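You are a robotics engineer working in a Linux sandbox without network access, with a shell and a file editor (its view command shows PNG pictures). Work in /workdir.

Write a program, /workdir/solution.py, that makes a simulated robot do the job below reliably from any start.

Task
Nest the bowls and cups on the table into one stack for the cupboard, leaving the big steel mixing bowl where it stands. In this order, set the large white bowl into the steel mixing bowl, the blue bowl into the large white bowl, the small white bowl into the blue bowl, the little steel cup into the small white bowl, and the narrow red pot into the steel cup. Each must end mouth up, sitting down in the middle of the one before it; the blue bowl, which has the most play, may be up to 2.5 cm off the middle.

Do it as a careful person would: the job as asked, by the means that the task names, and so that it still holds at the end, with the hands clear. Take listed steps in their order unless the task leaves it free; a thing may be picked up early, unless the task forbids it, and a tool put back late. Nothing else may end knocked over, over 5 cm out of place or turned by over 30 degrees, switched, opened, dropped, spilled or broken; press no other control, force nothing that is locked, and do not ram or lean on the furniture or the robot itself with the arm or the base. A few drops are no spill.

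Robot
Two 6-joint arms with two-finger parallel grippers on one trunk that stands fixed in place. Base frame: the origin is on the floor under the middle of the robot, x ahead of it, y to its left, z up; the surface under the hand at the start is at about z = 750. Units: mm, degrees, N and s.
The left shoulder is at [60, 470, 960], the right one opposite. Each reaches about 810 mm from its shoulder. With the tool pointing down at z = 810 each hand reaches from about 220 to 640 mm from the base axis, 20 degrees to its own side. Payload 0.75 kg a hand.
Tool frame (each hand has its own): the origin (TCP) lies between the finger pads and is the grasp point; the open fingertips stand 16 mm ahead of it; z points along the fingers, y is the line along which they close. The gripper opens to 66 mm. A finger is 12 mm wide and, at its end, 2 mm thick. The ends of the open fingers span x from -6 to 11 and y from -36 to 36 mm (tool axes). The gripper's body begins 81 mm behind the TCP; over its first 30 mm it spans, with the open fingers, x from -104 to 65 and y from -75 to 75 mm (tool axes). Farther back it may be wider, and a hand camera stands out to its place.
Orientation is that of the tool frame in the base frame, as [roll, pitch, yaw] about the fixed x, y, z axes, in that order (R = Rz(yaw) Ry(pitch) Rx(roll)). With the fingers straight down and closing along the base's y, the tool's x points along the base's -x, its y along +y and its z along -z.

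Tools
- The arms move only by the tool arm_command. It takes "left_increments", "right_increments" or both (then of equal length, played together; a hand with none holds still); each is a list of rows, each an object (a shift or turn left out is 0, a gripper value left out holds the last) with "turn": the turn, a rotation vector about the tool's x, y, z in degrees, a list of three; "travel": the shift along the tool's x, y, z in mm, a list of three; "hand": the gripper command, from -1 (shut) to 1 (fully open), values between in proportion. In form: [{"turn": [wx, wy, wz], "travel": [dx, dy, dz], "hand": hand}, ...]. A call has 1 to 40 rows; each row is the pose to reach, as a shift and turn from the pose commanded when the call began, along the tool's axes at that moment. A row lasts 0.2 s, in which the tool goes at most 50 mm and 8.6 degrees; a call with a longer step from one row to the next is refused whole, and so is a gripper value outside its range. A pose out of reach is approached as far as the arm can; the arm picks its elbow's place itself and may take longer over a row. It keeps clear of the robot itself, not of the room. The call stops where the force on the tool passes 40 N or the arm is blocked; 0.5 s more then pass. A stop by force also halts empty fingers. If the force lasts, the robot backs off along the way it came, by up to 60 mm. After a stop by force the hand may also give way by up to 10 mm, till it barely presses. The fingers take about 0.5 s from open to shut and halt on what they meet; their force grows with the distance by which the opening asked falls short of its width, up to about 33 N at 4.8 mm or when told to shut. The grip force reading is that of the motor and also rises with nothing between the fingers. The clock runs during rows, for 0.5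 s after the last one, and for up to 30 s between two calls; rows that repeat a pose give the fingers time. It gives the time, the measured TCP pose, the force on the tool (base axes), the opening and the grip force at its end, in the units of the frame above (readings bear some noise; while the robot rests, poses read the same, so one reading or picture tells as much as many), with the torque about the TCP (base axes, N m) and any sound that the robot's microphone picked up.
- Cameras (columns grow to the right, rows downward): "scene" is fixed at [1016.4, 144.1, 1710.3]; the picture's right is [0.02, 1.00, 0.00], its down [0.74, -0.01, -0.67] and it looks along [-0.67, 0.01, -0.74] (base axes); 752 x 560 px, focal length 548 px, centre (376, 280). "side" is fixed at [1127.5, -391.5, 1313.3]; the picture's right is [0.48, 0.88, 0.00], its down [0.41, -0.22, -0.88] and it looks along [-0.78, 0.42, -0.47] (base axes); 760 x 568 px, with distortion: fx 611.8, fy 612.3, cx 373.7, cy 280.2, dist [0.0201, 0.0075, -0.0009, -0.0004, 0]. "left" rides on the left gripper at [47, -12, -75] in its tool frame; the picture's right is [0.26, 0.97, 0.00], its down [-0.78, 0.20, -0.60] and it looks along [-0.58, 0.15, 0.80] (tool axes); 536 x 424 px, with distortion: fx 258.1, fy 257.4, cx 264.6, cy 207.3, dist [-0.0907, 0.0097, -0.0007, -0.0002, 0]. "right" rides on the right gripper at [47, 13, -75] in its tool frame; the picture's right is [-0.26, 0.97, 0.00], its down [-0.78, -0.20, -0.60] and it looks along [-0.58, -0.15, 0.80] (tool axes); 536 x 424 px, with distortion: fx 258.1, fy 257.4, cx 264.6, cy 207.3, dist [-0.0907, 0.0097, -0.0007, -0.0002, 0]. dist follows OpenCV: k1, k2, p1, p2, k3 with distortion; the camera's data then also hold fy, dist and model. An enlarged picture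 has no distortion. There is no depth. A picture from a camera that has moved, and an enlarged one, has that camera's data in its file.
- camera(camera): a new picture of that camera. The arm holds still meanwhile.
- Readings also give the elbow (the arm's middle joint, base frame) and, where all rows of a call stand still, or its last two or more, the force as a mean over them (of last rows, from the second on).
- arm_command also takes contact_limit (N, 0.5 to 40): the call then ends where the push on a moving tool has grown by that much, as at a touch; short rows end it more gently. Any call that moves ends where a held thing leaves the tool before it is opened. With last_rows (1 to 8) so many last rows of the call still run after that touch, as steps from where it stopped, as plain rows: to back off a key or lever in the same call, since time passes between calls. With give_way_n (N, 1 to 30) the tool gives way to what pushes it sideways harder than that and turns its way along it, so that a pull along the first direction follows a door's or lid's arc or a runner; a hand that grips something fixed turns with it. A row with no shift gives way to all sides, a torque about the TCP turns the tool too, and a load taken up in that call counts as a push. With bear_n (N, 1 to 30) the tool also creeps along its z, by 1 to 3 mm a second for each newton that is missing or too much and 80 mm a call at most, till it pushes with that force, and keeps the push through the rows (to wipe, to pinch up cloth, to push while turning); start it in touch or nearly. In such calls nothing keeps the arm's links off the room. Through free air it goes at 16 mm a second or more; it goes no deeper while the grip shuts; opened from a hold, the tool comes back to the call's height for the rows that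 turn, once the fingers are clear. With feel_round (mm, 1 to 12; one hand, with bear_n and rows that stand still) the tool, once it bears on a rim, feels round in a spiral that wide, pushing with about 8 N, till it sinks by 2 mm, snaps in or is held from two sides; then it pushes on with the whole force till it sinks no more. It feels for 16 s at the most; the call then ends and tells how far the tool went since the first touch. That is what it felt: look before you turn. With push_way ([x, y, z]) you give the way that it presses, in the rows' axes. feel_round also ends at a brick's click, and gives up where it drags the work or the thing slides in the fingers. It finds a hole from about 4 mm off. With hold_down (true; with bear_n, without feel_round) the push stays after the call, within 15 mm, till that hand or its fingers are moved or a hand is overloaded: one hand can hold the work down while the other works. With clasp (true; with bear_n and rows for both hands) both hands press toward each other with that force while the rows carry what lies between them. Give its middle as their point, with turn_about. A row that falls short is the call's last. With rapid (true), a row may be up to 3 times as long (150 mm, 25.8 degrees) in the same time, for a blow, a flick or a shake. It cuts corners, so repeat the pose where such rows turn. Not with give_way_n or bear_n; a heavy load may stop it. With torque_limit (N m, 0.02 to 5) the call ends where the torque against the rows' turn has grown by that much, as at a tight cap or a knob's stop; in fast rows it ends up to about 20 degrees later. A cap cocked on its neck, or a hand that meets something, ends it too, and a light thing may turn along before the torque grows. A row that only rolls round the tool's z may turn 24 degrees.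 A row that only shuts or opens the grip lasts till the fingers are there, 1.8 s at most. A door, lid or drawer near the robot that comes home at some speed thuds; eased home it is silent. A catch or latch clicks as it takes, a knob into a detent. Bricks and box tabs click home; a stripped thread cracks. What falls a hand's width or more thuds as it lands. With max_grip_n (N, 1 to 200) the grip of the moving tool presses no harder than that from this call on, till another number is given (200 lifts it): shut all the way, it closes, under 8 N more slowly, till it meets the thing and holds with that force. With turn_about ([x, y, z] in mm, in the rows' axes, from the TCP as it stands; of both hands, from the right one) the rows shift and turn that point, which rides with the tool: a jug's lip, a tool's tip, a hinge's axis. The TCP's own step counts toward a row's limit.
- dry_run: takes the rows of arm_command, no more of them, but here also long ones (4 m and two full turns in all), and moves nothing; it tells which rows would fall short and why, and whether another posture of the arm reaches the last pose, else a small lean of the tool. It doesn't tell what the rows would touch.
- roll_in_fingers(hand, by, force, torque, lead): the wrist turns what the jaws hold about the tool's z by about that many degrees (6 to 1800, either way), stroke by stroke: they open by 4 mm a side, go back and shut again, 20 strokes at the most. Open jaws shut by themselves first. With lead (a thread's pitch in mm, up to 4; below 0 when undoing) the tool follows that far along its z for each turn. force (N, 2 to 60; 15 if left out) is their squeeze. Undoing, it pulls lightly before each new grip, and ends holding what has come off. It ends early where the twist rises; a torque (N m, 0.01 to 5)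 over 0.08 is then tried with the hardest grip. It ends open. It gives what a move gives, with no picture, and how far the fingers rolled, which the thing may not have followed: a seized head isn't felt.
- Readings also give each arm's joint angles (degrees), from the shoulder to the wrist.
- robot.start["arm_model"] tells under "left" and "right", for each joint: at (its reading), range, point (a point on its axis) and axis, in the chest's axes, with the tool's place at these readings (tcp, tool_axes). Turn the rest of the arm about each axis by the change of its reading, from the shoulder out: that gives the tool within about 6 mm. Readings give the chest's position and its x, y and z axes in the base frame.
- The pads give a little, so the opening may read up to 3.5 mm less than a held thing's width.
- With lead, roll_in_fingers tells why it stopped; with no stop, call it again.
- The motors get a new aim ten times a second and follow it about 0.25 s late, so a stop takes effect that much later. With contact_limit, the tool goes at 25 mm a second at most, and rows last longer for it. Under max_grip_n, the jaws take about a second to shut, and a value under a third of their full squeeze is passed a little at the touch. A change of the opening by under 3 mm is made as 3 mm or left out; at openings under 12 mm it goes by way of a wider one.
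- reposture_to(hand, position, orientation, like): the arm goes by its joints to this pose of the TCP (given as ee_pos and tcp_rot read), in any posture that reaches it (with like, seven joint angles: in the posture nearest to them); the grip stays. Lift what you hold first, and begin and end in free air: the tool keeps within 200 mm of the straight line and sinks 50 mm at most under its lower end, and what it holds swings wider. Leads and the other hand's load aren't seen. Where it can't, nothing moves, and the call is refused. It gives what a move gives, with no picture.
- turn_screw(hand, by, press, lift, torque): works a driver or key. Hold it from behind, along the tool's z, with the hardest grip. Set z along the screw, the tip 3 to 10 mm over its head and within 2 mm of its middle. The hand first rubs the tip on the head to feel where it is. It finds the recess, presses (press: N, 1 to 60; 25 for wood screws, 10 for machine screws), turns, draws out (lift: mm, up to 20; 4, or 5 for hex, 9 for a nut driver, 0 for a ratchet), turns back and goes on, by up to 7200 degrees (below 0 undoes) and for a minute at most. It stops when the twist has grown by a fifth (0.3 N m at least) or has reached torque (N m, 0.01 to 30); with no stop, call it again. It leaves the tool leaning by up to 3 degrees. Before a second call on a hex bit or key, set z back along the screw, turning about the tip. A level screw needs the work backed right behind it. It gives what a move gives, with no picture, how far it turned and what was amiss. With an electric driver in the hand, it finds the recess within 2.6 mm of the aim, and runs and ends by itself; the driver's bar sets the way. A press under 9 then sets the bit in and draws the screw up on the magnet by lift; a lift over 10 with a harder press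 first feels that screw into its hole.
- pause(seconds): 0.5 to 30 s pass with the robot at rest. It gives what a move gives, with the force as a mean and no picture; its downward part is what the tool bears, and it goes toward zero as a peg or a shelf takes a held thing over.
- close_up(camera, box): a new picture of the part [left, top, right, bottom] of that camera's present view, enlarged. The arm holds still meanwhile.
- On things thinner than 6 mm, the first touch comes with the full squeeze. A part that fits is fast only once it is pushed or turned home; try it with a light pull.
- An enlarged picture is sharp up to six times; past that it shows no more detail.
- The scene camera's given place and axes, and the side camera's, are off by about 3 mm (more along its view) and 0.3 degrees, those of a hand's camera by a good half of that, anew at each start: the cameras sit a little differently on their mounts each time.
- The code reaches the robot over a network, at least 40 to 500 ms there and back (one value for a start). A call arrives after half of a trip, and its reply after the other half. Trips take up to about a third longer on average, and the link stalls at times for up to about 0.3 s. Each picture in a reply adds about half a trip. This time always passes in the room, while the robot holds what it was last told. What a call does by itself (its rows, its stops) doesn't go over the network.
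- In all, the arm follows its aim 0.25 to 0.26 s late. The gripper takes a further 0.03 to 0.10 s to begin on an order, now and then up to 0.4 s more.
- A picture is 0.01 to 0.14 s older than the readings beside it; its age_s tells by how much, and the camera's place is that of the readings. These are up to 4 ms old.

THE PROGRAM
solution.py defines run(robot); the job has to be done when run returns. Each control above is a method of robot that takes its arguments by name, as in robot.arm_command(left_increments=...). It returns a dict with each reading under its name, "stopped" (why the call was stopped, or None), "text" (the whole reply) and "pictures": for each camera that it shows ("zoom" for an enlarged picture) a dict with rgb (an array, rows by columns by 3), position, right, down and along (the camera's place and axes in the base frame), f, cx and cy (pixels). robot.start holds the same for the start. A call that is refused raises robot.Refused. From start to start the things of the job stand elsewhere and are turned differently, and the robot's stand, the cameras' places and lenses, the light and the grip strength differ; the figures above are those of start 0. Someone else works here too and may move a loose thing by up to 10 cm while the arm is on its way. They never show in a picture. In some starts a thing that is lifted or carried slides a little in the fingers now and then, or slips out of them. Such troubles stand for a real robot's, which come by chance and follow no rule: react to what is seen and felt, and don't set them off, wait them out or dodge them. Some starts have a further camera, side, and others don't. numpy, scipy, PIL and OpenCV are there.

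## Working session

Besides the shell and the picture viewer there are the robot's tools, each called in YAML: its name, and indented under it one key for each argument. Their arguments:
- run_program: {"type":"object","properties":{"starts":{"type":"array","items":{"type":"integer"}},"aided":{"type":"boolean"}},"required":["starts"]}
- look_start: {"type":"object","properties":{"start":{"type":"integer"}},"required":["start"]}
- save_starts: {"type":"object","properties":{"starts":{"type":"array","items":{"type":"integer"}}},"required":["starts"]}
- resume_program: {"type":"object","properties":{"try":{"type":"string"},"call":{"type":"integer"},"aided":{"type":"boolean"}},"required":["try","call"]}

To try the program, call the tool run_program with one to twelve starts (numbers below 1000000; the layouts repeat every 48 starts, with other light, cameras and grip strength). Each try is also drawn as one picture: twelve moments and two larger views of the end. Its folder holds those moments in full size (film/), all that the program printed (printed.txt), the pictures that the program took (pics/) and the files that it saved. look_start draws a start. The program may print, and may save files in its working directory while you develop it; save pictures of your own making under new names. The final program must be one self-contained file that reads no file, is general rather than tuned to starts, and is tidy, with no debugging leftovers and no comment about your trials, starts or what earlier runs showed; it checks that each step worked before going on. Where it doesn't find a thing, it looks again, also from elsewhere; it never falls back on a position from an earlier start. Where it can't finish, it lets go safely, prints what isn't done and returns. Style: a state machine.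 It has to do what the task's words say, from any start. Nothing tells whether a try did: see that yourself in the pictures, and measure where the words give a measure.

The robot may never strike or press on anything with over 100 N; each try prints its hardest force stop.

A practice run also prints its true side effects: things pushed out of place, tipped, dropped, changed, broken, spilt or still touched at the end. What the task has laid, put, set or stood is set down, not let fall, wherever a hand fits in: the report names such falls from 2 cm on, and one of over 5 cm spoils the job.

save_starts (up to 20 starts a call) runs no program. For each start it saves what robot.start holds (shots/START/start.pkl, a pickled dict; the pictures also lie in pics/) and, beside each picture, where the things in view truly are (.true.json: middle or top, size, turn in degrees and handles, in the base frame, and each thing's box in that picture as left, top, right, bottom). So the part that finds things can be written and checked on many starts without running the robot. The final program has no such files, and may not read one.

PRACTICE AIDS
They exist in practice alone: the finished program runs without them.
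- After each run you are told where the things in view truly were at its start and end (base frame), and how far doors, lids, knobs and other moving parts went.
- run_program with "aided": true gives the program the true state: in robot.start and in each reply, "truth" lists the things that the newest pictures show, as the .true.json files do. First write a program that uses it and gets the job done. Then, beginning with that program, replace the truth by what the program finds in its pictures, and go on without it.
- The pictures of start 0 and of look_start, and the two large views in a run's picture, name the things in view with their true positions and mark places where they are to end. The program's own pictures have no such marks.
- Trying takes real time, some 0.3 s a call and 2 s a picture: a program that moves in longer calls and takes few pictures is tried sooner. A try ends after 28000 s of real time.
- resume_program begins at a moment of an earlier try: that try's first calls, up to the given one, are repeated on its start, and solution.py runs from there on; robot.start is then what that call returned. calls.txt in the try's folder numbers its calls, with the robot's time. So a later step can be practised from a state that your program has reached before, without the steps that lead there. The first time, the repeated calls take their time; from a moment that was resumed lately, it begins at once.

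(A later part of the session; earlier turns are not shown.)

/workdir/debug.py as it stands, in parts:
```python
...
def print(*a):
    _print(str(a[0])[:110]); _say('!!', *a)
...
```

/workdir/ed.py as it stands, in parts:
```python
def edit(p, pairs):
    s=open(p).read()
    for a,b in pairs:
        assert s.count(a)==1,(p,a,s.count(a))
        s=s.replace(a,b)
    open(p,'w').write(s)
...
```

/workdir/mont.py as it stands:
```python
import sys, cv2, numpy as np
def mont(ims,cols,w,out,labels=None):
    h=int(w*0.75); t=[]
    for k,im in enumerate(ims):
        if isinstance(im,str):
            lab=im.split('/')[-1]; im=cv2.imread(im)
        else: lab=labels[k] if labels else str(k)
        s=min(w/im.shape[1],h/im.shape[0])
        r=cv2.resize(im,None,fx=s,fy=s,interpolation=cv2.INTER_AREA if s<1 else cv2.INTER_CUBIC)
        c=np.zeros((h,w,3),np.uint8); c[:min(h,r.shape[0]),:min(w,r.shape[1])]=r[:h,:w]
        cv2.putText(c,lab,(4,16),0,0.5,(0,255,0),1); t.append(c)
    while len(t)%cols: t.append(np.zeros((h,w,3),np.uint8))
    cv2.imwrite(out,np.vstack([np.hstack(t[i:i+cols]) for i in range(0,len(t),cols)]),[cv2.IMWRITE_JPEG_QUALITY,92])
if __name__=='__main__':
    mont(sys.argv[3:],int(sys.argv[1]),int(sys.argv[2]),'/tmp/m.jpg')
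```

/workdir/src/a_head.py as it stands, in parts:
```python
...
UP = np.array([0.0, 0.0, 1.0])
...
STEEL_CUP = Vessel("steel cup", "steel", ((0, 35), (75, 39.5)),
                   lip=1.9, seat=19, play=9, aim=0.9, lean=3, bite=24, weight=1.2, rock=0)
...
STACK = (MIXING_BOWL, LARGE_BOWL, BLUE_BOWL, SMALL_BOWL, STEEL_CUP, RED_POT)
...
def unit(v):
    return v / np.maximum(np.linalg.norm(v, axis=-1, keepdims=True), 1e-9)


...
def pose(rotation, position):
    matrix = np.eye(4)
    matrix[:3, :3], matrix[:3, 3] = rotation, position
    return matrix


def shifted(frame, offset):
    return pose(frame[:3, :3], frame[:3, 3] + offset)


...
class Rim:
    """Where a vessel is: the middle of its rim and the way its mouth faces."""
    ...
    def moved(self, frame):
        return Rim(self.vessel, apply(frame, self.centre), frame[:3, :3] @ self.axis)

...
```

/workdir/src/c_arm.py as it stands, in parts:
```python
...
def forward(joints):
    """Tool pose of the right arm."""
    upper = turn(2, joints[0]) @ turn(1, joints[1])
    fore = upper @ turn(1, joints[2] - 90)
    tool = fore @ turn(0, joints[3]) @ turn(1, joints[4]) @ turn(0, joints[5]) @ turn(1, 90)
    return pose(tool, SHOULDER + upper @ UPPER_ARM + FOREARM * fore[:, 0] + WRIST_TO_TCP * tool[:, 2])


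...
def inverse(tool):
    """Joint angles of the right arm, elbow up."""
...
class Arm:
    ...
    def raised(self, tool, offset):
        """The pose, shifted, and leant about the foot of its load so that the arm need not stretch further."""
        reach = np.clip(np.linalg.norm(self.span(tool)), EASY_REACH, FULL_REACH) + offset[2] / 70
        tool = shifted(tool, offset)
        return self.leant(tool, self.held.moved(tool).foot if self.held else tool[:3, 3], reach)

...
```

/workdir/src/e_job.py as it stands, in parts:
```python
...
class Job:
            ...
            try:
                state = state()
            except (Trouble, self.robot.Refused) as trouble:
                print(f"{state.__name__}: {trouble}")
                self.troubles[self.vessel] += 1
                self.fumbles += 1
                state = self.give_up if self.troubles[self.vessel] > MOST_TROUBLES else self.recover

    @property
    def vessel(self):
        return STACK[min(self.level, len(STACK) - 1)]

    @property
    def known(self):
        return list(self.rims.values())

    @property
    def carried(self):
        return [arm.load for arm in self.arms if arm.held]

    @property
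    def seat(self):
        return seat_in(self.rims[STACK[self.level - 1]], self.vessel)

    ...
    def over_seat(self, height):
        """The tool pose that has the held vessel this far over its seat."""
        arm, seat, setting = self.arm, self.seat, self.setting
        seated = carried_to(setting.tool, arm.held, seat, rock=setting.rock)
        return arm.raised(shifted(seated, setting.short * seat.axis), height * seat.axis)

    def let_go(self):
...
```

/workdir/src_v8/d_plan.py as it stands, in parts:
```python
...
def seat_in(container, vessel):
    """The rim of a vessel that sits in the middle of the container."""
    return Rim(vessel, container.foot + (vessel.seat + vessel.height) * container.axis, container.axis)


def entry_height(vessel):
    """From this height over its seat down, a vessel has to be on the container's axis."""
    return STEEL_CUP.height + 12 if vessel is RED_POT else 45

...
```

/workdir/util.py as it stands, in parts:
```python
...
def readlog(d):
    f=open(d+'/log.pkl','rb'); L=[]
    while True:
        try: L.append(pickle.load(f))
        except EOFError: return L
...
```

```bash
cd /workdir && for s in 26 41; do echo "#### $s"; awk '/== lift red pot/{p=1} p' runs/037_start$s/dbg.txt | cut -c1-220; done
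```

```text
#### 26
== lift red pot call 161 t=292.4
 162 go r [323. -216. 985.] [43. 25. 77. 1. 113. 7.] miss [0.5 0.5 0.8 0.3 -0.3 0.1] F 9
 163 look r corr [0. 0. 0. 0. 0. 0.] 5:0.4/0.98 0.2s
 held [4.7 -26. -0.9] [33.6 2. ] gap 5.5 mid [334.6 -241.9 946.9] ax [-2. 2.7] err [3.6 7.1 0.9] T.tilt 3
== carry red pot call 163 t=295.9
 165 go r [592. -38. 983.] [44. 47. 41. -21. 55. -156.] miss [-1.7 0.7 -4.8 -0.2 0.4 0.3] F 23
 setting 18 0.0 6
== lower red pot call 165 t=305.8
 167 look r corr [0.4 -2.3 1. -0.2 0.4 0.1] 0:0.5/0.80 1:0.3/1.00 2:0.2/0.72 3:0.1/0.92 5:0.5/1.00 0.2s
 held [5.1 -26.4 -0.7] [30.9 1.3] gap 4.5 mid [591.2 -10.5 946.5] ax [-5. -5.7] err [3.2 5.5 4.5] T.tilt 9
 168 go r [594. -38. 971.] [44. 51. 34. -18. 60. -157.] miss [-0.3 -0.1 -1.9 0.3 0.3 -0.2] F 4
 169 look r corr [0.6 0.3 0.5 -0.1 0.2 0.1] 0:0.5/0.82 1:0.4/0.97 2:0.2/0.82 3:0.2/1.00 5:0.4/1.00 0.2s
 held [4.9 -26.2 -0.9] [30. 1.8] gap 4.5 mid [591.6 -7.3 934.9] ax [-2.3 -6.1] err [3.6 5.7 4.9] T.tilt 8
 170 go r [596. -30. 895.] [44. 58. 33. -19. 58. -156.] miss [-0.8 0.6 1.8 0. -0.1 0.1] F 22
 171 look r corr [-3.9 -2.3 -1.5 0.5 -1.6 0. ] 0:0.2/0.85 1:0.4/0.89 2:0.2/0.79 3:0.4/1.00 4:0.2/0.94 5:0.4/1.00 0.3s
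 held [4.6 -26.4 -0.2] [28.2 0.5] gap 4.2 mid [590.5 -4. 854.8] ax [-3.8 -2.9] err [1.5 4. 3.8] T.tilt 4
 172 go r [594. -34. 895.] [43. 59. 31. -16. 59. -158.] miss [0.7 -0.3 2.3 -0.2 -0.2 0.1] F 11
 173 look r corr [1. 0.3 0.2 0. 0.2 -0. ] 0:0.3/0.91 1:0.4/0.89 2:0.3/0.86 3:0.3/0.97 4:0.2/0.17 5:0.4/1.00 0.3s
 held [4.5 -26.3 -0.3] [27.7 0.6] gap 4.2 mid [592.8 -3.9 857.4] ax [-2.3 -5. ] err [1.8 4.1 3.4] T.tilt 6
 174 go r [594. -33. 897.] [43. 59. 31. -15. 60. -158.] miss [0.6 1.1 4.4 0.2 -0.2 0.1] F 24
 175 go r [592. -34. 888.] [43. 59. 32. -15. 59. -158.] miss [-1.4 -0.2 -4.8 -0.2 0.3 -0. ] F 5
 176 go r [593. -34. 893.] [43. 59. 32. -15. 60. -158.] miss [-0.1 -0.4 -0.3 -0.1 0.1 -0.1] F 11
 177 look r corr [0.8 0.3 -0.2 -0.1 0.2 -0.1] 0:0.2/0.92 1:0.4/0.82 2:0.3/1.00 3:0.4/0.39 4:0.2/0.31 5:0.4/1.00 0.3s
 held [4.4 -26.4 -0.1] [27.1 0.2] gap 4.2 mid [591.5 -4.3 854.1] ax [-2.4 -4.5] err [2.5 4.7 3.1] T.tilt 5
== release red pot call 177 t=325.5
 178 go r [595. -33. 884.] [43. 60. 32. -15. 59. -158.] miss [0.9 -0.3 -0.5 -0.1 -0.2 -0.2] F 27
 179 look r corr [0.8 0.4 -0.3 -0.2 0.2 -0.2] 0:0.1/0.96 1:0.3/0.81 2:0.3/0.68 3:0.4/1.00 4:0.3/0.30 5:0.4/1.00 0.3s
 held [4.6 -26.4 -0.2] [27.2 0.5] gap 4.2 mid [592.2 -3.2 846.1] ax [-1.5 -4.8] err [3.2 4.8 3.1] T.tilt 6
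 181 go r [599. -34. 918.] [43. 57. 31. -14. 60. -159.] miss [0.1 -0.3 0.5 -0. 0.2 0.2] F 6
== inspect red pot call 181 t=334.0
 182 go r [598. -34. 946.] [43. 54. 32. -14. 60. -159.] miss [-0.7 -0.7 1.4 -0.1 0. -0.1] F 22
 184 go r [301. -548. 1089.] [-20. -25. 110. 0. 90. -90.] miss [0.3 -0.8 -0.4 -0. -0.1 -0.1] F 12
 STACK steel mix 1.0/0.96 mid [585. 4.9 812.4] ax [0. 0.] err [4. 5.9 0.4] T.tilt 0 [581.0, -1.0, 812.0]
 STACK large whi 1.0/1.00 mid [587.8 2.1 812. ] ax [0.2 -0.1] err [4.8 7.1 -0. ] T.tilt 0 [583.0, -5.0, 812.0]
 STACK blue bowl 0.8/0.89 mid [590.4 -1.5 800.5] ax [0.2 -0. ] err [4.4 6.5 -0.5] T.tilt 0 [586.0, -8.0, 801.0]
 STACK small whi 0.8/0.99 mid [591.3 -0.6 810.5] ax [0.3 0. ] err [4.3 6.4 0.5] T.tilt 0 [587.0, -7.0, 810.0]
 STACK steel cup 0.7/0.29 mid [591.6 -1.4 832.5] ax [0.6 -2.7] err [4.6 6.6 0.5] T.tilt 9 [-3. -9.] [587.0, -8.0, 832.0]
 STACK red pot 1.0/1.00 mid [592.3 -2.2 842.7] ax [-0. -6.2] err [3.3 5.8 -0.3] T.tilt 6 [589.0, -8.0, 843.0]
!! Done: all five are nested in the steel mixing bowl
#### 41
== lift red pot call 130 t=228.0
 131 go r [233. -294. 987.] [29. -13. 122. 20. 83. 64.] miss [0.2 -0.4 0.7 0.1 -0.4 0.4] F 11
 132 look r corr [0. 0. 0. 0. 0. 0.] 5:0.3/1.00 0.2s
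 held [5.7 -29.4 1.5] [22.4 0.1] gap 5.2 mid [208.7 -312.9 946.2] ax [1.2 0.5] err [-1.3 -1.9 0.2] T.tilt 2
== carry red pot call 132 t=231.5
 134 go r [400. -39. 988.] [60. 37. 53. -24. 85. -91.] miss [-2.3 0.2 -0.9 -0.2 0.5 0.2] F 2
 setting 3 0.0 6
== lower red pot call 134 t=243.1
 136 look r corr [-0.7 -0.2 -0.3 0.1 0.3 -0.2] 0:0.4/0.74 1:0.4/1.00 2:0.4/1.00 3:0.4/1.00 4:0.3/1.00 5:0.5/1.00 0.2s
 held [5.6 -29.4 1.4] [22. -0.3] gap 5.2 mid [420.4 -12.6 949.5] ax [-3.1 -4.9] err [-2.6 -1.6 0.5] T.tilt 6
 137 go r [404. -38. 972.] [59. 38. 53. -24. 84. -91.] miss [0.6 -0.2 -1.9 -0.1 0.3 0.2] F 14
 138 look r corr [-0.8 0. 0. 0. -0.2 -0.1] 0:0.4/0.81 1:0.4/0.98 2:0.4/0.97 3:0.3/1.00 4:0.2/1.00 5:0.5/1.00 0.4s
 held [5.5 -29.4 1.4] [21.8 -0.4] gap 5.2 mid [424.5 -11.4 934. ] ax [-3.1 -4.2] err [-2.5 -2.4 1. ] T.tilt 5
 139 go r [410. -31. 900.] [59. 44. 55. -24. 78. -89.] miss [1.5 0. 5.2 0.6 -0.1 -0.5] F 8
 140 go r [408. -30. 892.] [59. 45. 56. -25. 77. -89.] miss [0.3 0.5 -2.9 0.1 -0.2 0.3] F 21
 141 look r corr [-0.5 -0.3 0.4 -0.1 -0.2 -0.2] 0:0.1/0.83 1:0.3/0.90 2:0.4/0.90 3:0.4/1.00 4:0.3/0.45 5:0.5/1.00 0.3s
 held [5.6 -29.3 1.2] [21.9 -0.6] gap 5.2 mid [427.5 -6.1 853.1] ax [-1.7 -1.7] err [-2.5 -2.1 2.1] T.tilt 2
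== release red pot call 141 t=254.2
 142 go r [409. -30. 887.] [59. 45. 56. -24. 76. -88.] miss [0.2 0.2 0.7 -0. -0. 0.1] F 7
 143 look r corr [-0.1 0.2 0.1 -0.1 -0. -0.2] 0:0.1/0.90 1:0.3/0.93 2:0.4/0.90 3:0.4/1.00 4:0.3/0.52 5:0.5/1.00 0.4s
 held [5.7 -29.2 1. ] [21.9 -0.8] gap 5.2 mid [428.2 -6.1 847.5] ax [-1.5 -1.6] err [-2.8 -3.1 1.5] T.tilt 3
 145 go r [409. -32. 918.] [59. 43. 54. -23. 80. -91.] miss [0.7 -0.4 1.9 0.3 0.3 0.1] F 15
== inspect red pot call 145 t=260.7
 146 go r [410. -32. 946.] [59. 41. 54. -23. 81. -91.] miss [0.7 -0.1 1.3 0.1 -0.2 -0.1] F 13
 147 go r [287. -554. 1087.] [-20. -25. 110. 0. 90. -90.] miss [0.4 -0.6 0.5 0.1 0.2 0.1] F 13
 STACK steel mix 1.0/0.84 mid [428.5 -1. 812.4] ax [0. 0.] err [-1.5 -1. 0.4] T.tilt 0 [430.0, 0.0, 812.0]
 STACK large whi 1.0/1.00 mid [428.4 -2.4 812. ] ax [0.1 -0.1] err [-1.6 -1.4 -0. ] T.tilt 0 [430.0, -1.0, 812.0]
 STACK blue bowl 1.0/1.00 mid [427.3 -7.6 800.5] ax [0.4 -0.1] err [-1.7 -1.6 -0.5] T.tilt 0 [429.0, -6.0, 801.0]
 STACK small whi 1.0/1.00 mid [428.7 -4.6 810.5] ax [0.4 -0. ] err [-2.3 -1.6 0.5] T.tilt 0 [431.0, -3.0, 810.0]
 STACK steel cup 1.0/0.33 mid [428.3 -5.4 832.5] ax [-1.4 -1.9] err [-1.7 -1.4 0.5] T.tilt 6 [-5. -5.] [430.0, -4.0, 832.0]
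 STACK red pot 1.0/0.96 mid [428.6 -5.3 843. ] ax [-0.2 -1.9] err [-2.4 -2.3 -1. ] T.tilt 3 [431.0, -3.0, 844.0]
!! Done: all five are nested in the steel mixing bowl
```

```bash
cd /workdir && cat t_rows.py util.py dev.py; sed -n 135,143p runs/037_start41/calls.txt | cut -c1-200
```

```text
from dev import *
np.set_printoptions(precision=1)
run,h=sys.argv[1:3]; ns=list(map(int,sys.argv[3:]))
n=-1; m=np.diag([1,-1 if h=='left' else 1,1,1])
for name,tag,k,o in readlog(run):
    if name=='state': continue
    n+=1
    if n in ns:
        c0=j-[0,1.5,0.4,0,0,0]; T0=m@forward(c0)@m
        J=np.array([inverse(m@T0@pose(Rot.from_rotvec(r['turn'],degrees=True).as_matrix(),r['travel'])@m)-c0 for r in k[h+'_increments']])
        print(n,tag,(o['stopped'] or '')[:18],'from',j); print(J[:,1]); print(J[:,2])
    if h+'_ee_pos' in o:
        j=inverse(m@pose(Rot.from_euler('xyz',o[h+'_tcp_rot'],degrees=True).as_matrix(),o[h+'_ee_pos'])@m)
        if n in ns: print('   to',j)
import pickle, json, numpy as np, glob, os
NAMES=['steel mixing bowl','serving bowl','fruit bowl','cereal bowl','dosing cup','spoon pot']
def load(i):
    s=pickle.load(open(f'shots/{i}/start.pkl','rb'))
    T={}
    for f in glob.glob(f'shots/{i}/pics/*.true.json'):
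        for t in json.load(open(f))['things']:
            if 'centre' in t: T[t['name']]=t
    return s,T
import cv2
def loadpic(path):
    p=json.load(open(path[:-4]+'.json'))
    for k in ('position','right','down','along','dist'):
        if k in p: p[k]=np.array(p[k],float)
    p['rgb']=cv2.imread(path)[:,:,::-1].copy()
    return p
def proj(p,X):
    d=np.asarray(X,float)-p['position']
    z=d@p['along']; x=d@p['right']/z; y=d@p['down']/z
    if 'dist' in p:
        k1,k2,p1,p2,k3=p['dist']; r2=x*x+y*y; k=1+k1*r2+k2*r2*r2
        x,y=x*k+2*p1*x*y+p2*(r2+2*x*x),y*k+p1*(r2+2*y*y)+2*p2*x*y
    return np.stack([p['cx']+p['f']*x,p['cy']+p.get('fy',p['f'])*y],-1)
def readlog(d):
    f=open(d+'/log.pkl','rb'); L=[]
    while True:
        try: L.append(pickle.load(f))
        except EOFError: return L
from scipy.spatial.transform import Rotation as Rot
def camtool(o,p,h):
    R=Rot.from_euler('xyz',o[h+'_tcp_rot'],degrees=True).as_matrix()
    q=dict(p); q['position']=R.T@(p['position']-o[h+'_ee_pos'])
    for k in ('right','down','along'): q[k]=R.T@p[k]
    return q
import glob
from util import *
from mont import mont
import types,sys
_m=types.ModuleType('sol'); sys.modules['sol']=_m
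exec(compile(''.join(open(f).read() for f in sorted(glob.glob('/workdir/src/*.py'))),'sol','exec'),_m.__dict__)
globals().update({k:v for k,v in _m.__dict__.items() if not k.startswith('__')})
np.set_printoptions(precision=2,suppress=True,linewidth=200)
def true_rims(T): return [Rim(v,np.r_[T[n]['centre'][:2],T[n]['foot_top_z'][0]+v.height],UP) for v,n in zip(STACK,NAMES)]
def draw(view,rims,obst=(),col=(0,255,0),im=None,s=2):
    if im is None:
        im=cv2.resize(view.rgb[:,:,::-1].clip(0,255).astype(np.uint8),None,fx=s,fy=s,interpolation=cv2.INTER_CUBIC)
    for r in rims:
        for e in contours(view,r,list(rims)+list(obst)):
            if e.worth<1: continue
            for u in (e.pixels+0.5)*s-0.5: cv2.circle(im,(int(u[0]*16),int(u[1]*16)),24,col,-1,cv2.LINE_AA,4)
    return im
def pics(run):
    """call number -> (tag, picture, state before, truth)"""
    out={}; n=-1; st=None
    for name,tag,k,o in readlog(run):
        if name=='state': st=k; continue
        n+=1
        for c,p in o['pictures'].items():
            p=dict(p,rgb=cv2.imdecode(p['rgb'],1))
            if n==0: out['start_'+c]=p
            else: out[n]=(tag,p,st if c in HANDS else None,o.get('truth'),c)
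        if n==0: out['start']=dict(o,pictures={c:out['start_'+c] for c in o['pictures']})
    return out
class FakeRobot:
    def __init__(s,P): s.start=P['start']; s.P=P
    def camera(s,camera): return {'pictures':{camera:s.pic}}
    def close_up(s,camera,box): return {'pictures':{'zoom':s.zoom}}
def restore(P,n):
    tag,p,st,truth,c=P[n]
    r=FakeRobot(P); r.pic=p
    job=Job(r); arm=job.arms[HANDS.index(st['hand'])]; job.arm=arm
    job.level=st['level']; job.rims={STACK[i]:Rim(STACK[i],c,a) for i,c,a in st['rims']}
    arm.errors=st['errors'].copy(); arm.covariance=st['cov'].copy(); arm.gap=st['gap']; arm.looked_from=st['looked']
    arm.held=st['held'] and Rim(STACK[st['held'][0]],*st['held'][1:])
    return job,arm
135 243.2 s camera
136 243.6 s camera
137 246.7 s arm_command
138 246.7 s camera
139 252.8 s arm_command
140 254.2 s arm_command
141 254.3 s camera
142 256.2 s arm_command
143 256.3 s camera
```

```bash
cd /workdir && cat > t_foot.py <<'EOF'
from dev import *
np.set_printoptions(precision=1)
run,h=sys.argv[1:3]; ns=list(map(int,sys.argv[3:]))
n=-1; m=np.diag([1,-1 if h=='left' else 1,1,1])
for name,tag,k,o in readlog(run):
    if name=='state': st=k; continue
    n+=1
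    if n in ns:
        held=Rim(STACK[st['held'][0]],*st['held'][1:])
        c0=j-[0,1.5,0.4,0,0,0]; T0=m@forward(c0)@m
        print(n,tag,'from',j)
        for r in k[h+'_increments']:
            T=T0@pose(Rot.from_rotvec(r['turn'],degrees=True).as_matrix(),r['travel'])
            print('   ',inverse(m@T@m)-c0, held.moved(T).foot-held.moved(T0).foot)
    if h+'_ee_pos' in o:
        j=inverse(m@pose(Rot.from_euler('xyz',o[h+'_tcp_rot'],degrees=True).as_matrix(),o[h+'_ee_pos'])@m)
        if n in ns: print('   to',j)
EOF
python3 t_foot.py runs/037_start41 right 139; python3 t_foot.py runs/037_start26 right 170
```

```text
139 lower from [ 59.4  38.1  53.1 -24.   83.7 -91.2]
    [ 0.   1.3  0.3 -0.  -0.1  0. ] [ -1.2  -1.9 -15.3]
    [ 0.   1.5  0.5 -0.  -0.4  0.1] [ -1.2  -1.7 -18.4]
    [-0.   1.8  0.8 -0.  -0.7  0.3] [ -1.1  -1.6 -22.2]
    [-0.   2.1  1.1 -0.  -1.2  0.5] [ -1.   -1.3 -27.3]
    [-0.   2.6  1.4 -0.  -1.7  0.8] [ -0.8  -1.1 -33.9]
    [-0.   3.2  1.8 -0.  -2.4  1. ] [ -0.7  -0.7 -41.8]
    [-0.1  3.9  2.2 -0.1 -3.   1.3] [ -0.2  -0.7 -50.5]
    [-0.1  4.6  2.4 -0.1 -3.7  1.6] [  0.   -0.3 -59.2]
    [-0.1  5.3  2.6 -0.1 -4.2  1.8] [  0.1   0.1 -67.2]
    [-0.1  6.   2.8 -0.1 -4.7  2. ] [  0.3   0.3 -74. ]
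    [-0.1  6.5  2.8 -0.1 -5.   2.2] [  0.4   0.6 -79.3]
    [-0.1  6.9  2.9 -0.1 -5.3  2.3] [  0.4   0.7 -83.2]
    [-0.1  7.2  2.9 -0.1 -5.5  2.3] [  0.5   0.9 -86.3]
    [-0.1  7.2  2.9 -0.1 -5.5  2.4] [  0.5   0.9 -86.8]
    [-0.1  5.9  2.4 -0.1 -5.5  2.3] [  3.3   5.5 -70.5]
    [-0.1  5.9  2.4 -0.1 -5.5  2.3] [  3.3   5.5 -70.4]
    [-0.1  5.9  2.4 -0.1 -5.5  2.3] [  3.3   5.5 -70.4]
    [-0.1  7.2  2.7 -0.1 -5.5  2.4] [  1.    1.7 -85.7]
    [-0.1  7.5  2.7 -0.1 -5.7  2.4] [  1.1   1.8 -88.9]
    [-0.1  7.9  2.7 -0.1 -5.9  2.5] [  1.1   2.  -92.6]
    [-0.1  7.9  2.7 -0.2 -5.9  2.5] [  1.1   2.  -92.8]
    [-0.1  6.6  2.4 -0.1 -5.9  2.5] [  3.5   6.  -77.5]
    [-0.1  6.7  2.4 -0.1 -5.9  2.5] [  3.6   6.  -77.9]
    [-0.1  6.7  2.4 -0.1 -5.9  2.5] [  3.6   6.  -77.9]
    [-0.1  6.7  2.4 -0.1 -5.9  2.5] [  3.6   6.  -77.9]
   to [ 59.2  44.5  55.1 -24.1  78.2 -88.6]
170 lower from [  43.8   50.9   34.4  -17.9   60.4 -157.3]
    [-0.  -1.1 -0.2  0.1 -0.1 -0.2] [ 0.9  1.7 14.6]
    [-0.  -1.1 -1.1  0.3  0.8 -0.5] [ 0.4  1.2 19.4]
    [-0.  -1.1 -2.2  0.5  1.8 -0.9] [-0.2  0.6 24.8]
    [-0.  -1.1 -2.2  0.5  1.8 -0.9] [-0.3  0.5 25.2]
    [ 0.   1.2 -1.4  0.5  1.8 -0.9] [-3.6 -2.5 -8.7]
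    [ 0.   1.4 -1.4  0.4  1.7 -0.8] [ -3.4  -2.3 -11.7]
    [ 0.   1.8 -1.4  0.4  1.2 -0.8] [ -2.3  -0.7 -14.3]
    [ 0.4  2.1 -1.3 -0.   1.  -0.7] [ -3.6   1.3 -18.5]
    [ 0.4  2.6 -1.3 -0.1  0.8 -0.6] [ -3.4   1.7 -24. ]
    [ 0.4  3.2 -1.3 -0.2  0.5 -0.1] [ -3.3   2.4 -30.7]
    [ 0.5  3.9 -1.3 -0.3  0.2  0.1] [ -3.3   2.9 -38.5]
    [ 0.5  4.7 -1.3 -0.5 -0.2  0.2] [ -3.3   3.3 -47.1]
    [ 0.6  5.5 -1.3 -0.6 -0.6  0.4] [ -3.4   3.7 -55.9]
    [ 0.6  6.2 -1.2 -0.7 -0.9  0.5] [ -3.6   3.9 -64.6]
    [ 0.7  6.9 -1.2 -0.9 -1.2  0.7] [ -3.8   4.1 -72.6]
    [ 0.7  7.5 -1.2 -1.  -1.5  0.8] [ -4.1   4.2 -79.6]
    [ 0.7  8.1 -1.2 -1.1 -1.7  1. ] [ -4.4   4.3 -85.4]
    [ 0.8  8.5 -1.2 -1.2 -1.9  1. ] [ -4.6   4.3 -90. ]
    [ 0.8  8.8 -1.2 -1.2 -2.1  1.1] [ -4.8   4.3 -93.6]
    [ 0.8  9.1 -1.2 -1.3 -2.2  1.2] [ -5.    4.3 -96.7]
    [ 0.8  9.1 -1.2 -1.3 -2.2  1.2] [ -5.    4.3 -97.2]
    [ 0.8  7.7 -1.5 -1.3 -2.2  1.2] [ -1.5   7.6 -77.1]
    [ 0.8  7.7 -1.5 -1.3 -2.2  1.2] [ -1.5   7.6 -77.5]
    [ 0.8  7.7 -1.5 -1.3 -2.2  1.2] [ -1.5   7.6 -77.5]
    [ 0.8  7.7 -1.5 -1.3 -2.2  1.2] [ -1.5   7.6 -77.5]
   to [  44.3   58.5   33.1  -19.    58.3 -156.2]
```

```bash
cd /workdir && for s in 3 37 43 45; do echo "#### $s"; awk '/== lower red pot/{p=1} /== inspect red/{p=0} p' runs/037_start$s/dbg.txt | cut -c1-170; grep STACK runs/037_start$s/dbg.txt | tail -2; done
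```

```text
#### 3
== lower red pot call 134 t=248.2
 136 look r corr [0.2 -0.9 0.5 0.2 0.2 -0.1] 0:0.5/0.73 1:0.4/0.97 2:0.3/0.94 3:0.3/1.00 4:0.1/0.93 5:0.5/1.00 0.4s
 held [5.1 -27.2 2.1] [28.3 -2. ] gap 4.5 mid [532.2 -9.6 947.2] ax [-3.4 -4. ] err [1.2 6.4 2.2] T.tilt 5
 137 go r [530. -40. 972.] [46. 39. 53. -18. 61. -131.] miss [-0.1 -1. -1.7 -0.1 0.2 -0.1] F 11
 138 look r corr [-0.3 -0.2 0.3 0. 0. 0. ] 0:0.5/0.68 1:0.4/0.97 2:0.3/0.94 3:0.3/1.00 4:0.1/1.00 5:0.5/1.00 0.3s
 held [5. -27.1 2. ] [28.2 -2.2] gap 4.5 mid [534. -9.6 934. ] ax [-2.7 -4.3] err [1. 6.4 2. ] T.tilt 4
 139 go r [533. -33. 895.] [47. 46. 54. -19. 57. -129.] miss [-1.1 -0.1 0.3 -0. -0.2 0.1] F 18
 140 look r corr [-0.4 1.2 -0.3 -0.4 -0.3 -0. ] 0:0.2/0.95 1:0.4/1.00 2:0.3/0.87 3:0.4/1.00 4:0.2/1.00 5:0.5/1.00 0.3s
 held [4.9 -27.1 2.3] [27.8 -3.2] gap 4.5 mid [535.9 -3.7 854.4] ax [-1.1 -0.5] err [1.9 7.3 1.4] T.tilt 1
== release red pot call 140 t=254.6
 141 go r [535. -33. 885.] [46. 47. 54. -17. 55. -130.] miss [0.7 -0.7 -1.4 -0.1 0. 0.1] F 24
 142 look r corr [0.3 -0.3 -0.2 0.1 -0.1 -0.2] 0:0.2/0.80 1:0.3/1.00 2:0.3/0.86 3:0.4/0.97 4:0.2/1.00 5:0.5/1.00 0.3s
 held [5. -27.1 2.1] [27.9 -3.5] gap 4.5 mid [537.2 -4.7 845.3] ax [0.1 -1.4] err [1.2 7.3 2.3] T.tilt 2
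 144 go r [536. -37. 913.] [45. 44. 54. -16. 57. -131.] miss [0.2 -0.2 -0.9 0.2 0.3 0.1] F 24
 STACK steel cup 0.8/0.56 mid [536.7 -3.2 832.5] ax [-0. -1.7] err [1.7 7.8 0.5] T.tilt 2 [0. -2.] [535.0, -11.0, 832.0]
 STACK red pot 1.0/0.98 mid [537. -2.6 842.9] ax [1.2 -2.7] err [1. 9.4 -1.1] T.tilt 2 [536.0, -12.0, 844.0]
#### 37
== lower red pot call 132 t=283.1
 134 look r corr [0.4 -3.7 -1.6 0. 0.1 -0.1] 0:0.4/0.73 1:0.3/1.00 2:0.2/0.90 3:0.2/1.00 5:0.5/1.00 0.3s
 held [6.7 -27. 5.2] [31. -2.9] gap 5.2 mid [484.3 48.8 945.7] ax [-5.3 -1.8] err [1.3 0.8 5.7] T.tilt 5
 135 go r [482. 23. 976.] [57. 41. 51. -27. 55. -131.] miss [0.3 -0.2 -0.1 0.1 0. 0.2] F 23
 136 look r corr [0.1 -0.7 -0.2 0.2 -0. -0. ] 0:0.5/0.77 1:0.3/0.97 2:0.3/0.92 3:0.2/1.00 4:0.1/1.00 5:0.5/1.00 0.3s
 held [6.7 -27. 5.4] [30.8 -2.7] gap 5.2 mid [485.2 53.7 935.4] ax [-3.3 -3.2] err [2.2 0.7 4.4] T.tilt 5
 137 go r [489. 28. 903.] [57. 49. 50. -28. 53. -129.] miss [1.9 0.5 5.2 0.6 -0.5 -0.2] F 11
 138 go r [485. 27. 892.] [57. 49. 51. -28. 53. -129.] miss [-1.1 -0.6 -5.2 -0.4 0.4 -0.1] F 4
 139 go r [486. 28. 897.] [57. 49. 50. -28. 53. -130.] miss [-0.5 1. -0.5 0. 0. 0.1] F 14
 140 look r corr [2.9 -0.9 -1.9 0.2 0.9 0.2] 0:0.3/0.82 1:0.4/0.85 2:0.4/0.97 3:0.3/0.28 4:0.2/1.00 5:0.5/1.00 0.3s
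 held [6.6 -27. 5.5] [30.8 -2.6] gap 5.2 mid [489.1 55.7 852.8] ax [-0.1 0.3] err [4.1 0.7 2.8] T.tilt 1
== release red pot call 140 t=297.1
 141 go r [487. 27. 889.] [58. 49. 52. -30. 52. -127.] miss [-0.1 0. -0.4 0.2 -0.3 -0.1] F 3
 142 look r corr [1.3 1.1 -0.4 -0.5 0.6 0.1] 0:0.1/0.86 1:0.3/1.00 2:0.4/0.97 3:0.4/0.33 4:0.2/0.93 5:0.5/1.00 0.3s
 held [6.7 -27. 5.7] [31. -2.4] gap 5.2 mid [488.9 55.7 845.7] ax [-0.3 1.2] err [4.9 1.7 2.7] T.tilt 0
 144 go r [490. 28. 917.] [57. 47. 51. -29. 53. -128.] miss [0.6 -0.1 -1. 0. 0.3 -0. ] F 12
 STACK steel cup 0.7/0.11 mid [488.2 54.6 832.5] ax [-0.8 1. ] err [5.2 1.6 0.5] T.tilt 4 [-3. -3.] [483.0, 53.0, 832.0]
 STACK red pot 1.0/0.98 mid [487. 58. 843.] ax [-0.2 -0. ] err [3. 4. -0.] T.tilt 0 [484.0, 54.0, 843.0]
#### 43
== lower red pot call 136 t=272.7
 138 look r corr [0.5 -0.2 1.7 0.1 0.5 0.1] 0:0.4/0.86 1:0.4/0.97 2:0.3/0.97 3:0.3/1.00 4:0.2/0.94 5:0.4/1.00 0.3s
 held [3.3 -30. 2.6] [27.4 -3.4] gap 5.4 mid [488.4 35.9 950.6] ax [-3.4 -2.7] err [2.4 -5.1 2.6] T.tilt 6
 139 go r [492. 5. 972.] [53. 42. 50. -17. 60. -142.] miss [-0.5 -0.4 -4.4 -0.1 0.2 -0.2] F 9
 140 look r corr [-0.5 -1.5 0.5 0.7 0.1 0.1] 0:0.5/0.90 1:0.4/1.00 2:0.3/0.97 3:0.3/1.00 4:0.2/0.95 5:0.5/1.00 0.3s
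 held [3.4 -30. 2.4] [27.4 -3.6] gap 5.3 mid [487.9 34.7 932.7] ax [-3.1 -2.5] err [1.9 -6.3 3.7] T.tilt 5
 141 go r [496. 9. 899.] [53. 50. 48. -17. 58. -142.] miss [-1.2 0.6 2. -0. -0.1 0.1] F 4
 142 look r corr [-1.1 -1.3 -1.9 0.3 -0.8 -0.1] 0:0.2/0.81 1:0.4/1.00 2:0.4/0.83 3:0.4/0.89 4:0.2/0.95 5:0.4/1.00 0.3s
 held [3.3 -29.9 2.5] [26.3 -4.2] gap 5.3 mid [491.1 36.4 854.9] ax [-3.1 1.1] err [2.1 -7.6 1.9] T.tilt 2
 143 go r [497. 8. 897.] [52. 52. 43. -14. 62. -144.] miss [-0.4 -0.8 0.5 -0.1 0.4 -0. ] F 23
 144 look r corr [-0.4 0.5 0.2 -0.2 -0.2 -0.1] 0:0.2/0.87 1:0.3/1.00 2:0.4/0.85 3:0.4/0.57 4:0.2/0.83 5:0.4/1.00 0.3s
 held [3.4 -29.8 2.4] [25.7 -4.4] gap 5.3 mid [491.4 36.7 855.6] ax [-1.4 1.5] err [2.4 -7.3 2.6] T.tilt 1
== release red pot call 144 t=285.9
 145 go r [497. 9. 888.] [52. 53. 43. -14. 62. -144.] miss [-0.4 0.3 -0.2 -0. 0. -0.2] F 8
 146 look r corr [-0.4 0.5 0.4 -0.2 -0.2 -0. ] 0:0.1/1.00 1:0.3/1.00 2:0.4/0.74 3:0.4/0.28 4:0.2/0.87 5:0.5/1.00 0.3s
 held [3.9 -30. 2.4] [25.1 -4.7] gap 5.1 mid [492.4 37.9 846.7] ax [-1.6 1.8] err [1.4 -8.1 2.7] T.tilt 0
 148 go r [499. 9. 919.] [51. 50. 43. -13. 62. -145.] miss [-0.1 -0.5 0.7 0. 0. 0.3] F 30
 STACK steel cup 0.7/0.51 mid [492.2 36.8 832.5] ax [-0.7 1.5] err [2.2 -7.2 0.5] T.tilt 3 [-2. -3.] [490.0, 44.0, 832.0]
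 STACK red pot 1.0/0.97 mid [492.7 40.8 843. ] ax [-0.2 0.3] err [1.7 -5.2 -0. ] T.tilt 0 [491.0, 46.0, 843.0]
#### 45
== lower red pot call 176 t=404.6
 178 look r corr [0.1 -1.7 5.1 0.4 -0.4 -0. ] 0:0.4/0.74 1:0.3/1.00 2:0.2/0.87 3:0.2/1.00 5:0.4/1.00 0.3s
 held [5.1 -27.3 -1.9] [29.4 2.1] gap 4.4 mid [524.8 -0.4 951. ] ax [-5. -4.1] err [-8.2 -1.4 4. ] T.tilt 7
 179 go r [531. -26. 973.] [47. 45. 45. -18. 61. -154.] miss [-2.6 1.6 -2. 0.8 0.8 -0. ] F 12
 180 go r [532. -26. 973.] [47. 45. 44. -18. 61. -154.] miss [-1.7 2.1 -1.9 0.6 0.7 -0.4] F 10
 181 go r [536. -30. 974.] [47. 45. 44. -19. 61. -154.] miss [1.7 -1.7 -0.5 0.4 0.4 -0.5] F 7
 182 look r corr [-0.8 -0.5 -0. 0.1 -0.3 -0. ] 0:0.5/0.88 1:0.4/1.00 2:0.2/0.92 3:0.2/1.00 5:0.4/1.00 0.2s
 held [5.1 -27.1 -2.3] [28.6 2.6] gap 4.4 mid [530.1 -3.1 935.6] ax [-4.8 -2.2] err [-7.9 -1.1 4.6] T.tilt 4
 183 go r [538. -24. 898.] [47. 53. 41. -19. 61. -154.] miss [-1.5 1.6 2.5 0.6 0.3 -0.5] F 30
 184 go r [538. -25. 888.] [47. 54. 42. -19. 60. -154.] miss [-1.8 1. -6.6 0.1 0.7 0.1] F 6
 185 go r [538. -25. 894.] [47. 54. 41. -18. 61. -155.] miss [-1.1 0.7 -1.2 0.3 0.7 0. ] F 23
 186 look r corr [4.1 -1.5 -2.3 0.3 1.1 -0. ] 0:0.1/0.85 1:0.4/0.66 2:0.4/0.49 3:0.4/1.00 4:0.1/1.00 5:0.4/1.00 0.3s
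 held [5.4 -26.8 -2.9] [28. 3.] gap 4.4 mid [535. -2.1 852.2] ax [-0.2 0.8] err [-4. -3.1 2.2] T.tilt 1
 187 go r [538. -24. 892.] [48. 53. 42. -20. 60. -153.] miss [-1.8 1.4 -3.1 0.2 0.3 0.1] F 13
 188 go r [538. -25. 892.] [48. 53. 42. -20. 60. -153.] miss [-1.3 0.6 -2.8 0.4 0.5 0. ] F 23
 189 go r [537. -25. 892.] [48. 53. 42. -20. 61. -153.] miss [-2.5 1.2 -2.7 0.2 0.6 0. ] F 6
 190 go r [539. -25. 896.] [48. 53. 42. -20. 61. -153.] miss [-0.9 0.7 1. 0.5 0.5 -0.2] F 21
 191 look r corr [-0.4 1.1 -1. 0.2 -0.2 0.1] 0:0.1/0.85 1:0.4/1.00 2:0.4/0.97 3:0.4/0.17 4:0.2/0.05 5:0.4/1.00 0.3s
 held [5.5 -26.7 -3.1] [27.9 3.1] gap 4.4 mid [531.2 0.9 855.4] ax [-1.4 1.2] err [-4.8 -2.1 1.4] T.tilt 1
== release red pot call 191 t=437.3
 192 go r [538. -24. 885.] [48. 54. 41. -20. 61. -153.] miss [-1.8 1.9 -0.7 0.5 0.4 -0.2] F 21
 193 look r corr [-0.2 -0.3 -0.2 0.1 -0. -0. ] 0:0.1/1.00 1:0.2/1.00 2:0.5/0.84 3:0.4/0.14 4:0.3/0.08 5:0.4/1.00 0.2s
 held [5.7 -26.7 -3.3] [27.9 3. ] gap 4.4 mid [530.9 -0.1 845.6] ax [-1. 1.7] err [-4.1 -2.1 1.6] T.tilt 1
 195 go r [538. -22. 912.] [48. 52. 41. -20. 62. -154.] miss [0.1 -0.5 -5.2 -0.4 0.2 0.1] F 31
 STACK steel cup 0.7/0.10 mid [532.9 -1.6 832.5] ax [-1.2 1.9] err [-1.1 -2.6 0.5] T.tilt 3 [-10. 3.] [534.0, 1.0, 832.0]
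 STACK red pot 1.0/0.97 mid [528.9 1.8 843. ] ax [0.1 0.3] err [-6.1 -0.2 -1. ] T.tilt 0 [535.0, 2.0, 844.0]
```

```bash
cd /workdir && python3 - <<'EOF'
from ed import edit
edit('src/d_plan.py', [
('''    """The rim of a vessel that sits in the middle of the container."""
    return Rim(vessel, container.foot + (vessel.seat + vessel.height) * container.axis, container.axis)
''',
'''    """The rim of a vessel that sits in the middle of the container.

    The cup swivels freely in its bowl, so a pot that is set in upright rights it.
    """
    axis = UP if container.vessel is STEEL_CUP else container.axis
    return Rim(vessel, container.middle + (vessel.seat + vessel.height - container.vessel.height / 2) * axis, axis)
''')])
edit('src/e_job.py', [
('''    @property
    def seat(self):
        return seat_in(self.rims[STACK[self.level - 1]], self.vessel)
''',
'''    @property
    def container(self):
        return self.rims[STACK[self.level - 1]]

    @property
    def seat(self):
        return seat_in(self.container, self.vessel)
'''),
('''        return arm.raised(shifted(seated, setting.short * seat.axis), height * seat.axis)
''',
'''        way_out = unit(self.container.centre - seat.foot)
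        return arm.raised(shifted(seated, setting.short * way_out), height * way_out)
''')])
EOF
./build.sh
```

```text
1796 solution.py
```

run_program:
  starts: [26,41,37,74,8,14]
  aided: true

```text
start 26: the program ran to its end; ended at 340 s after 176 calls; force stops 0; side effects: none; picture: runs/038_start26/film.png
truly, at the start (base frame, mm): serving bowl middle [620.0, 260.0, 808.0], turned -90.0 degrees; mixing bowl top [580.0, 0.0, 754.0], turned -90.0 degrees; fruit bowl middle [600.0, -250.0, 786.0], turned -90.0 degrees; serving bowl top [620.0, 260.0, 761.0], turned -90.0 degrees; cereal bowl middle [400.0, 210.0, 785.0], turned -90.0 degrees; fruit bowl top [600.0, -250.0, 761.0], turned -90.0 degrees; dosing cup middle [398.0, -4.0, 788.0], turned -3.0 degrees; bowl top [400.0, 210.0, 761.0], turned -90.0 degrees; spoon pot middle [331.0, -252.0, 793.0], turned -36.0 degrees; grinder cup top [398.0, -4.0, 754.0], turned -3.0 degrees; steel mixing bowl middle [580.0, 0.0, 812.0], turned -90.0 degrees
truly, at the end (base frame, mm): serving bowl middle [583.0, 0.0, 812.0], turned -102.0 degrees; fruit bowl middle [585.0, -4.0, 801.0], turned -54.0 degrees; cereal bowl middle [584.0, -8.0, 810.0], turned 160.0 degrees; fruit bowl top [585.0, -4.0, 776.0], turned -54.0 degrees; dosing cup middle [584.0, -9.0, 832.0], turned -80.0 degrees; bowl top [584.0, -8.0, 787.0], turned 160.0 degrees; spoon pot middle [585.0, -8.0, 843.0], turned 131.0 degrees; grinder cup top [585.0, -6.0, 798.0], turned -80.0 degrees
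lower: the stack or the load has shifted
carry: the steel cup cannot be set in as it is held
Done: all five are nested in the steel mixing bowl

start 41: the program ran to its end; ended at 278 s after 151 calls; force stops 0; side effects: none; picture: runs/038_start41/film.png
truly, at the start (base frame, mm): serving bowl middle [470.0, 260.0, 808.0], turned -90.0 degrees; mixing bowl top [430.0, 0.0, 754.0], turned -90.0 degrees; fruit bowl middle [450.0, -250.0, 786.0], turned -90.0 degrees; serving bowl top [470.0, 260.0, 761.0], turned -90.0 degrees; cereal bowl middle [243.0, 228.0, 785.0], turned -179.0 degrees; fruit bowl top [450.0, -250.0, 761.0], turned -90.0 degrees; dosing cup middle [215.0, -43.0, 788.0], turned 162.0 degrees; bowl top [243.0, 228.0, 761.0], turned -179.0 degrees; spoon pot middle [211.0, -314.0, 793.0], turned -91.0 degrees; grinder cup top [215.0, -43.0, 754.0], turned 162.0 degrees; steel mixing bowl middle [430.0, 0.0, 812.0], turned -90.0 degrees
truly, at the end (base frame, mm): serving bowl middle [429.0, -1.0, 812.0], turned -115.0 degrees; mixing bowl top [430.0, 0.0, 754.0], turned -90.0 degrees; fruit bowl middle [429.0, -3.0, 801.0], turned -71.0 degrees; serving bowl top [429.0, -1.0, 765.0], turned -115.0 degrees; cereal bowl middle [431.0, -2.0, 810.0], turned 36.0 degrees; fruit bowl top [429.0, -3.0, 776.0], turned -71.0 degrees; dosing cup middle [430.0, -3.0, 832.0], turned -41.0 degrees; bowl top [431.0, -2.0, 787.0], turned 36.0 degrees; spoon pot middle [432.0, -3.0, 843.0], turned 98.0 degrees; grinder cup top [432.0, -1.0, 798.0], turned -41.0 degrees
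Done: all five are nested in the steel mixing bowl

start 37: the program ran to its end; ended at 333 s after 159 calls; force stops 0; side effects: none; picture: runs/038_start37/film.png
truly, at the start (base frame, mm): serving bowl middle [520.0, 310.0, 808.0], turned -90.0 degrees; mixing bowl top [480.0, 50.0, 754.0], turned -90.0 degrees; fruit bowl middle [500.0, -200.0, 786.0], turned -90.0 degrees; serving bowl top [520.0, 310.0, 761.0], turned -90.0 degrees; cereal bowl middle [300.0, 260.0, 785.0], turned -90.0 degrees; fruit bowl top [500.0, -200.0, 761.0], turned -90.0 degrees; dosing cup middle [251.0, 105.0, 788.0], turned -149.0 degrees; bowl top [300.0, 260.0, 761.0], turned -90.0 degrees; spoon pot middle [233.0, -243.0, 793.0], turned 154.0 degrees; grinder cup top [251.0, 105.0, 754.0], turned -149.0 degrees; steel mixing bowl middle [480.0, 50.0, 812.0], turned -90.0 degrees
truly, at the end (base frame, mm): serving bowl middle [481.0, 50.0, 812.0], turned -100.0 degrees; fruit bowl middle [486.0, 44.0, 801.0], turned -86.0 degrees; cereal bowl middle [485.0, 42.0, 810.0], turned -65.0 degrees; fruit bowl top [486.0, 44.0, 776.0], turned -86.0 degrees; dosing cup middle [484.0, 42.0, 832.0], turned -112.0 degrees; bowl top [485.0, 42.0, 787.0], turned -65.0 degrees; spoon pot middle [485.0, 43.0, 843.0], turned -40.0 degrees; grinder cup top [485.0, 45.0, 798.0], turned -112.0 degrees
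Done: all five are nested in the steel mixing bowl

start 74: the program ran to its end; ended at 286 s after 149 calls; force stops 1, the hardest at 40 N; side effects: none; picture: runs/038_start74/film.png
truly, at the start (base frame, mm): serving bowl middle [620.0, 260.0, 808.0], turned -90.0 degrees; mixing bowl top [580.0, 0.0, 754.0], turned -90.0 degrees; fruit bowl middle [600.0, -250.0, 786.0], turned -90.0 degrees; serving bowl top [620.0, 260.0, 761.0], turned -90.0 degrees; cereal bowl middle [400.0, 210.0, 785.0], turned -90.0 degrees; fruit bowl top [600.0, -250.0, 761.0], turned -90.0 degrees; dosing cup middle [398.0, -4.0, 788.0], turned -3.0 degrees; bowl top [400.0, 210.0, 761.0], turned -90.0 degrees; spoon pot middle [331.0, -252.0, 793.0], turned -36.0 degrees; grinder cup top [398.0, -4.0, 754.0], turned -3.0 degrees; steel mixing bowl middle [580.0, 0.0, 812.0], turned -90.0 degrees
truly, at the end (base frame, mm): serving bowl middle [583.0, -1.0, 812.0], turned -106.0 degrees; fruit bowl middle [582.0, -10.0, 801.0], turned -49.0 degrees; cereal bowl middle [582.0, -7.0, 810.0], turned 167.0 degrees; dosing cup middle [582.0, -7.0, 832.0], turned -12.0 degrees; spoon pot middle [583.0, -6.0, 843.0], turned 131.0 degrees
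Done: all five are nested in the steel mixing bowl

start 8: the program ran to its end; ended at 280 s after 143 calls; force stops 0; side effects: none; picture: runs/038_start8/film.png
truly, at the start (base frame, mm): serving bowl middle [520.0, 310.0, 808.0], turned -90.0 degrees; mixing bowl top [480.0, 50.0, 754.0], turned -90.0 degrees; fruit bowl middle [500.0, -200.0, 786.0], turned -90.0 degrees; serving bowl top [520.0, 310.0, 761.0], turned -90.0 degrees; cereal bowl middle [264.0, 273.0, 785.0], turned 176.0 degrees; fruit bowl top [500.0, -200.0, 761.0], turned -90.0 degrees; dosing cup middle [262.0, 78.0, 788.0], turned -50.0 degrees; bowl top [264.0, 273.0, 761.0], turned 176.0 degrees; spoon pot middle [236.0, -234.0, 793.0], turned -17.0 degrees; grinder cup top [262.0, 78.0, 754.0], turned -50.0 degrees; steel mixing bowl middle [480.0, 50.0, 812.0], turned -90.0 degrees
truly, at the end (base frame, mm): serving bowl middle [478.0, 46.0, 812.0], turned -105.0 degrees; mixing bowl top [480.0, 50.0, 754.0], turned -90.0 degrees; fruit bowl middle [480.0, 47.0, 801.0], turned -70.0 degrees; serving bowl top [478.0, 46.0, 765.0], turned -105.0 degrees; cereal bowl middle [481.0, 50.0, 810.0], turned 50.0 degrees; fruit bowl top [480.0, 47.0, 776.0], turned -70.0 degrees; dosing cup middle [480.0, 50.0, 832.0], turned -7.0 degrees; bowl top [481.0, 50.0, 787.0], turned 50.0 degrees; spoon pot middle [482.0, 51.0, 843.0], turned 152.0 degrees; grinder cup top [481.0, 51.0, 798.0], turned -7.0 degrees
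Done: all five are nested in the steel mixing bowl

start 14: the program ran to its end; ended at 290 s after 155 calls; force stops 0; side effects: none; picture: runs/038_start14/film.png
truly, at the start (base frame, mm): serving bowl middle [520.0, 260.0, 808.0], turned -90.0 degrees; mixing bowl top [480.0, 0.0, 754.0], turned -90.0 degrees; fruit bowl middle [500.0, -250.0, 786.0], turned -90.0 degrees; serving bowl top [520.0, 260.0, 761.0], turned -90.0 degrees; cereal bowl middle [300.0, 210.0, 785.0], turned -90.0 degrees; fruit bowl top [500.0, -250.0, 761.0], turned -90.0 degrees; dosing cup middle [261.0, 55.0, 788.0], turned 79.0 degrees; bowl top [300.0, 210.0, 761.0], turned -90.0 degrees; spoon pot middle [280.0, -256.0, 793.0], turned -14.0 degrees; grinder cup top [261.0, 55.0, 754.0], turned 79.0 degrees; steel mixing bowl middle [480.0, 0.0, 812.0], turned -90.0 degrees
truly, at the end (base frame, mm): serving bowl middle [481.0, 3.0, 812.0], turned -111.0 degrees; mixing bowl top [480.0, 0.0, 754.0], turned -90.0 degrees; fruit bowl middle [490.0, 8.0, 801.0], turned -83.0 degrees; serving bowl top [481.0, 3.0, 765.0], turned -111.0 degrees; cereal bowl middle [489.0, 10.0, 810.0], turned -64.0 degrees; fruit bowl top [490.0, 8.0, 776.0], turned -83.0 degrees; dosing cup middle [488.0, 9.0, 832.0], turned 99.0 degrees; bowl top [489.0, 10.0, 787.0], turned -64.0 degrees; spoon pot middle [489.0, 10.0, 843.0], turned 126.0 degrees; grinder cup top [489.0, 12.0, 798.0], turned 99.0 degrees
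Done: all five are nested in the steel mixing bowl
```

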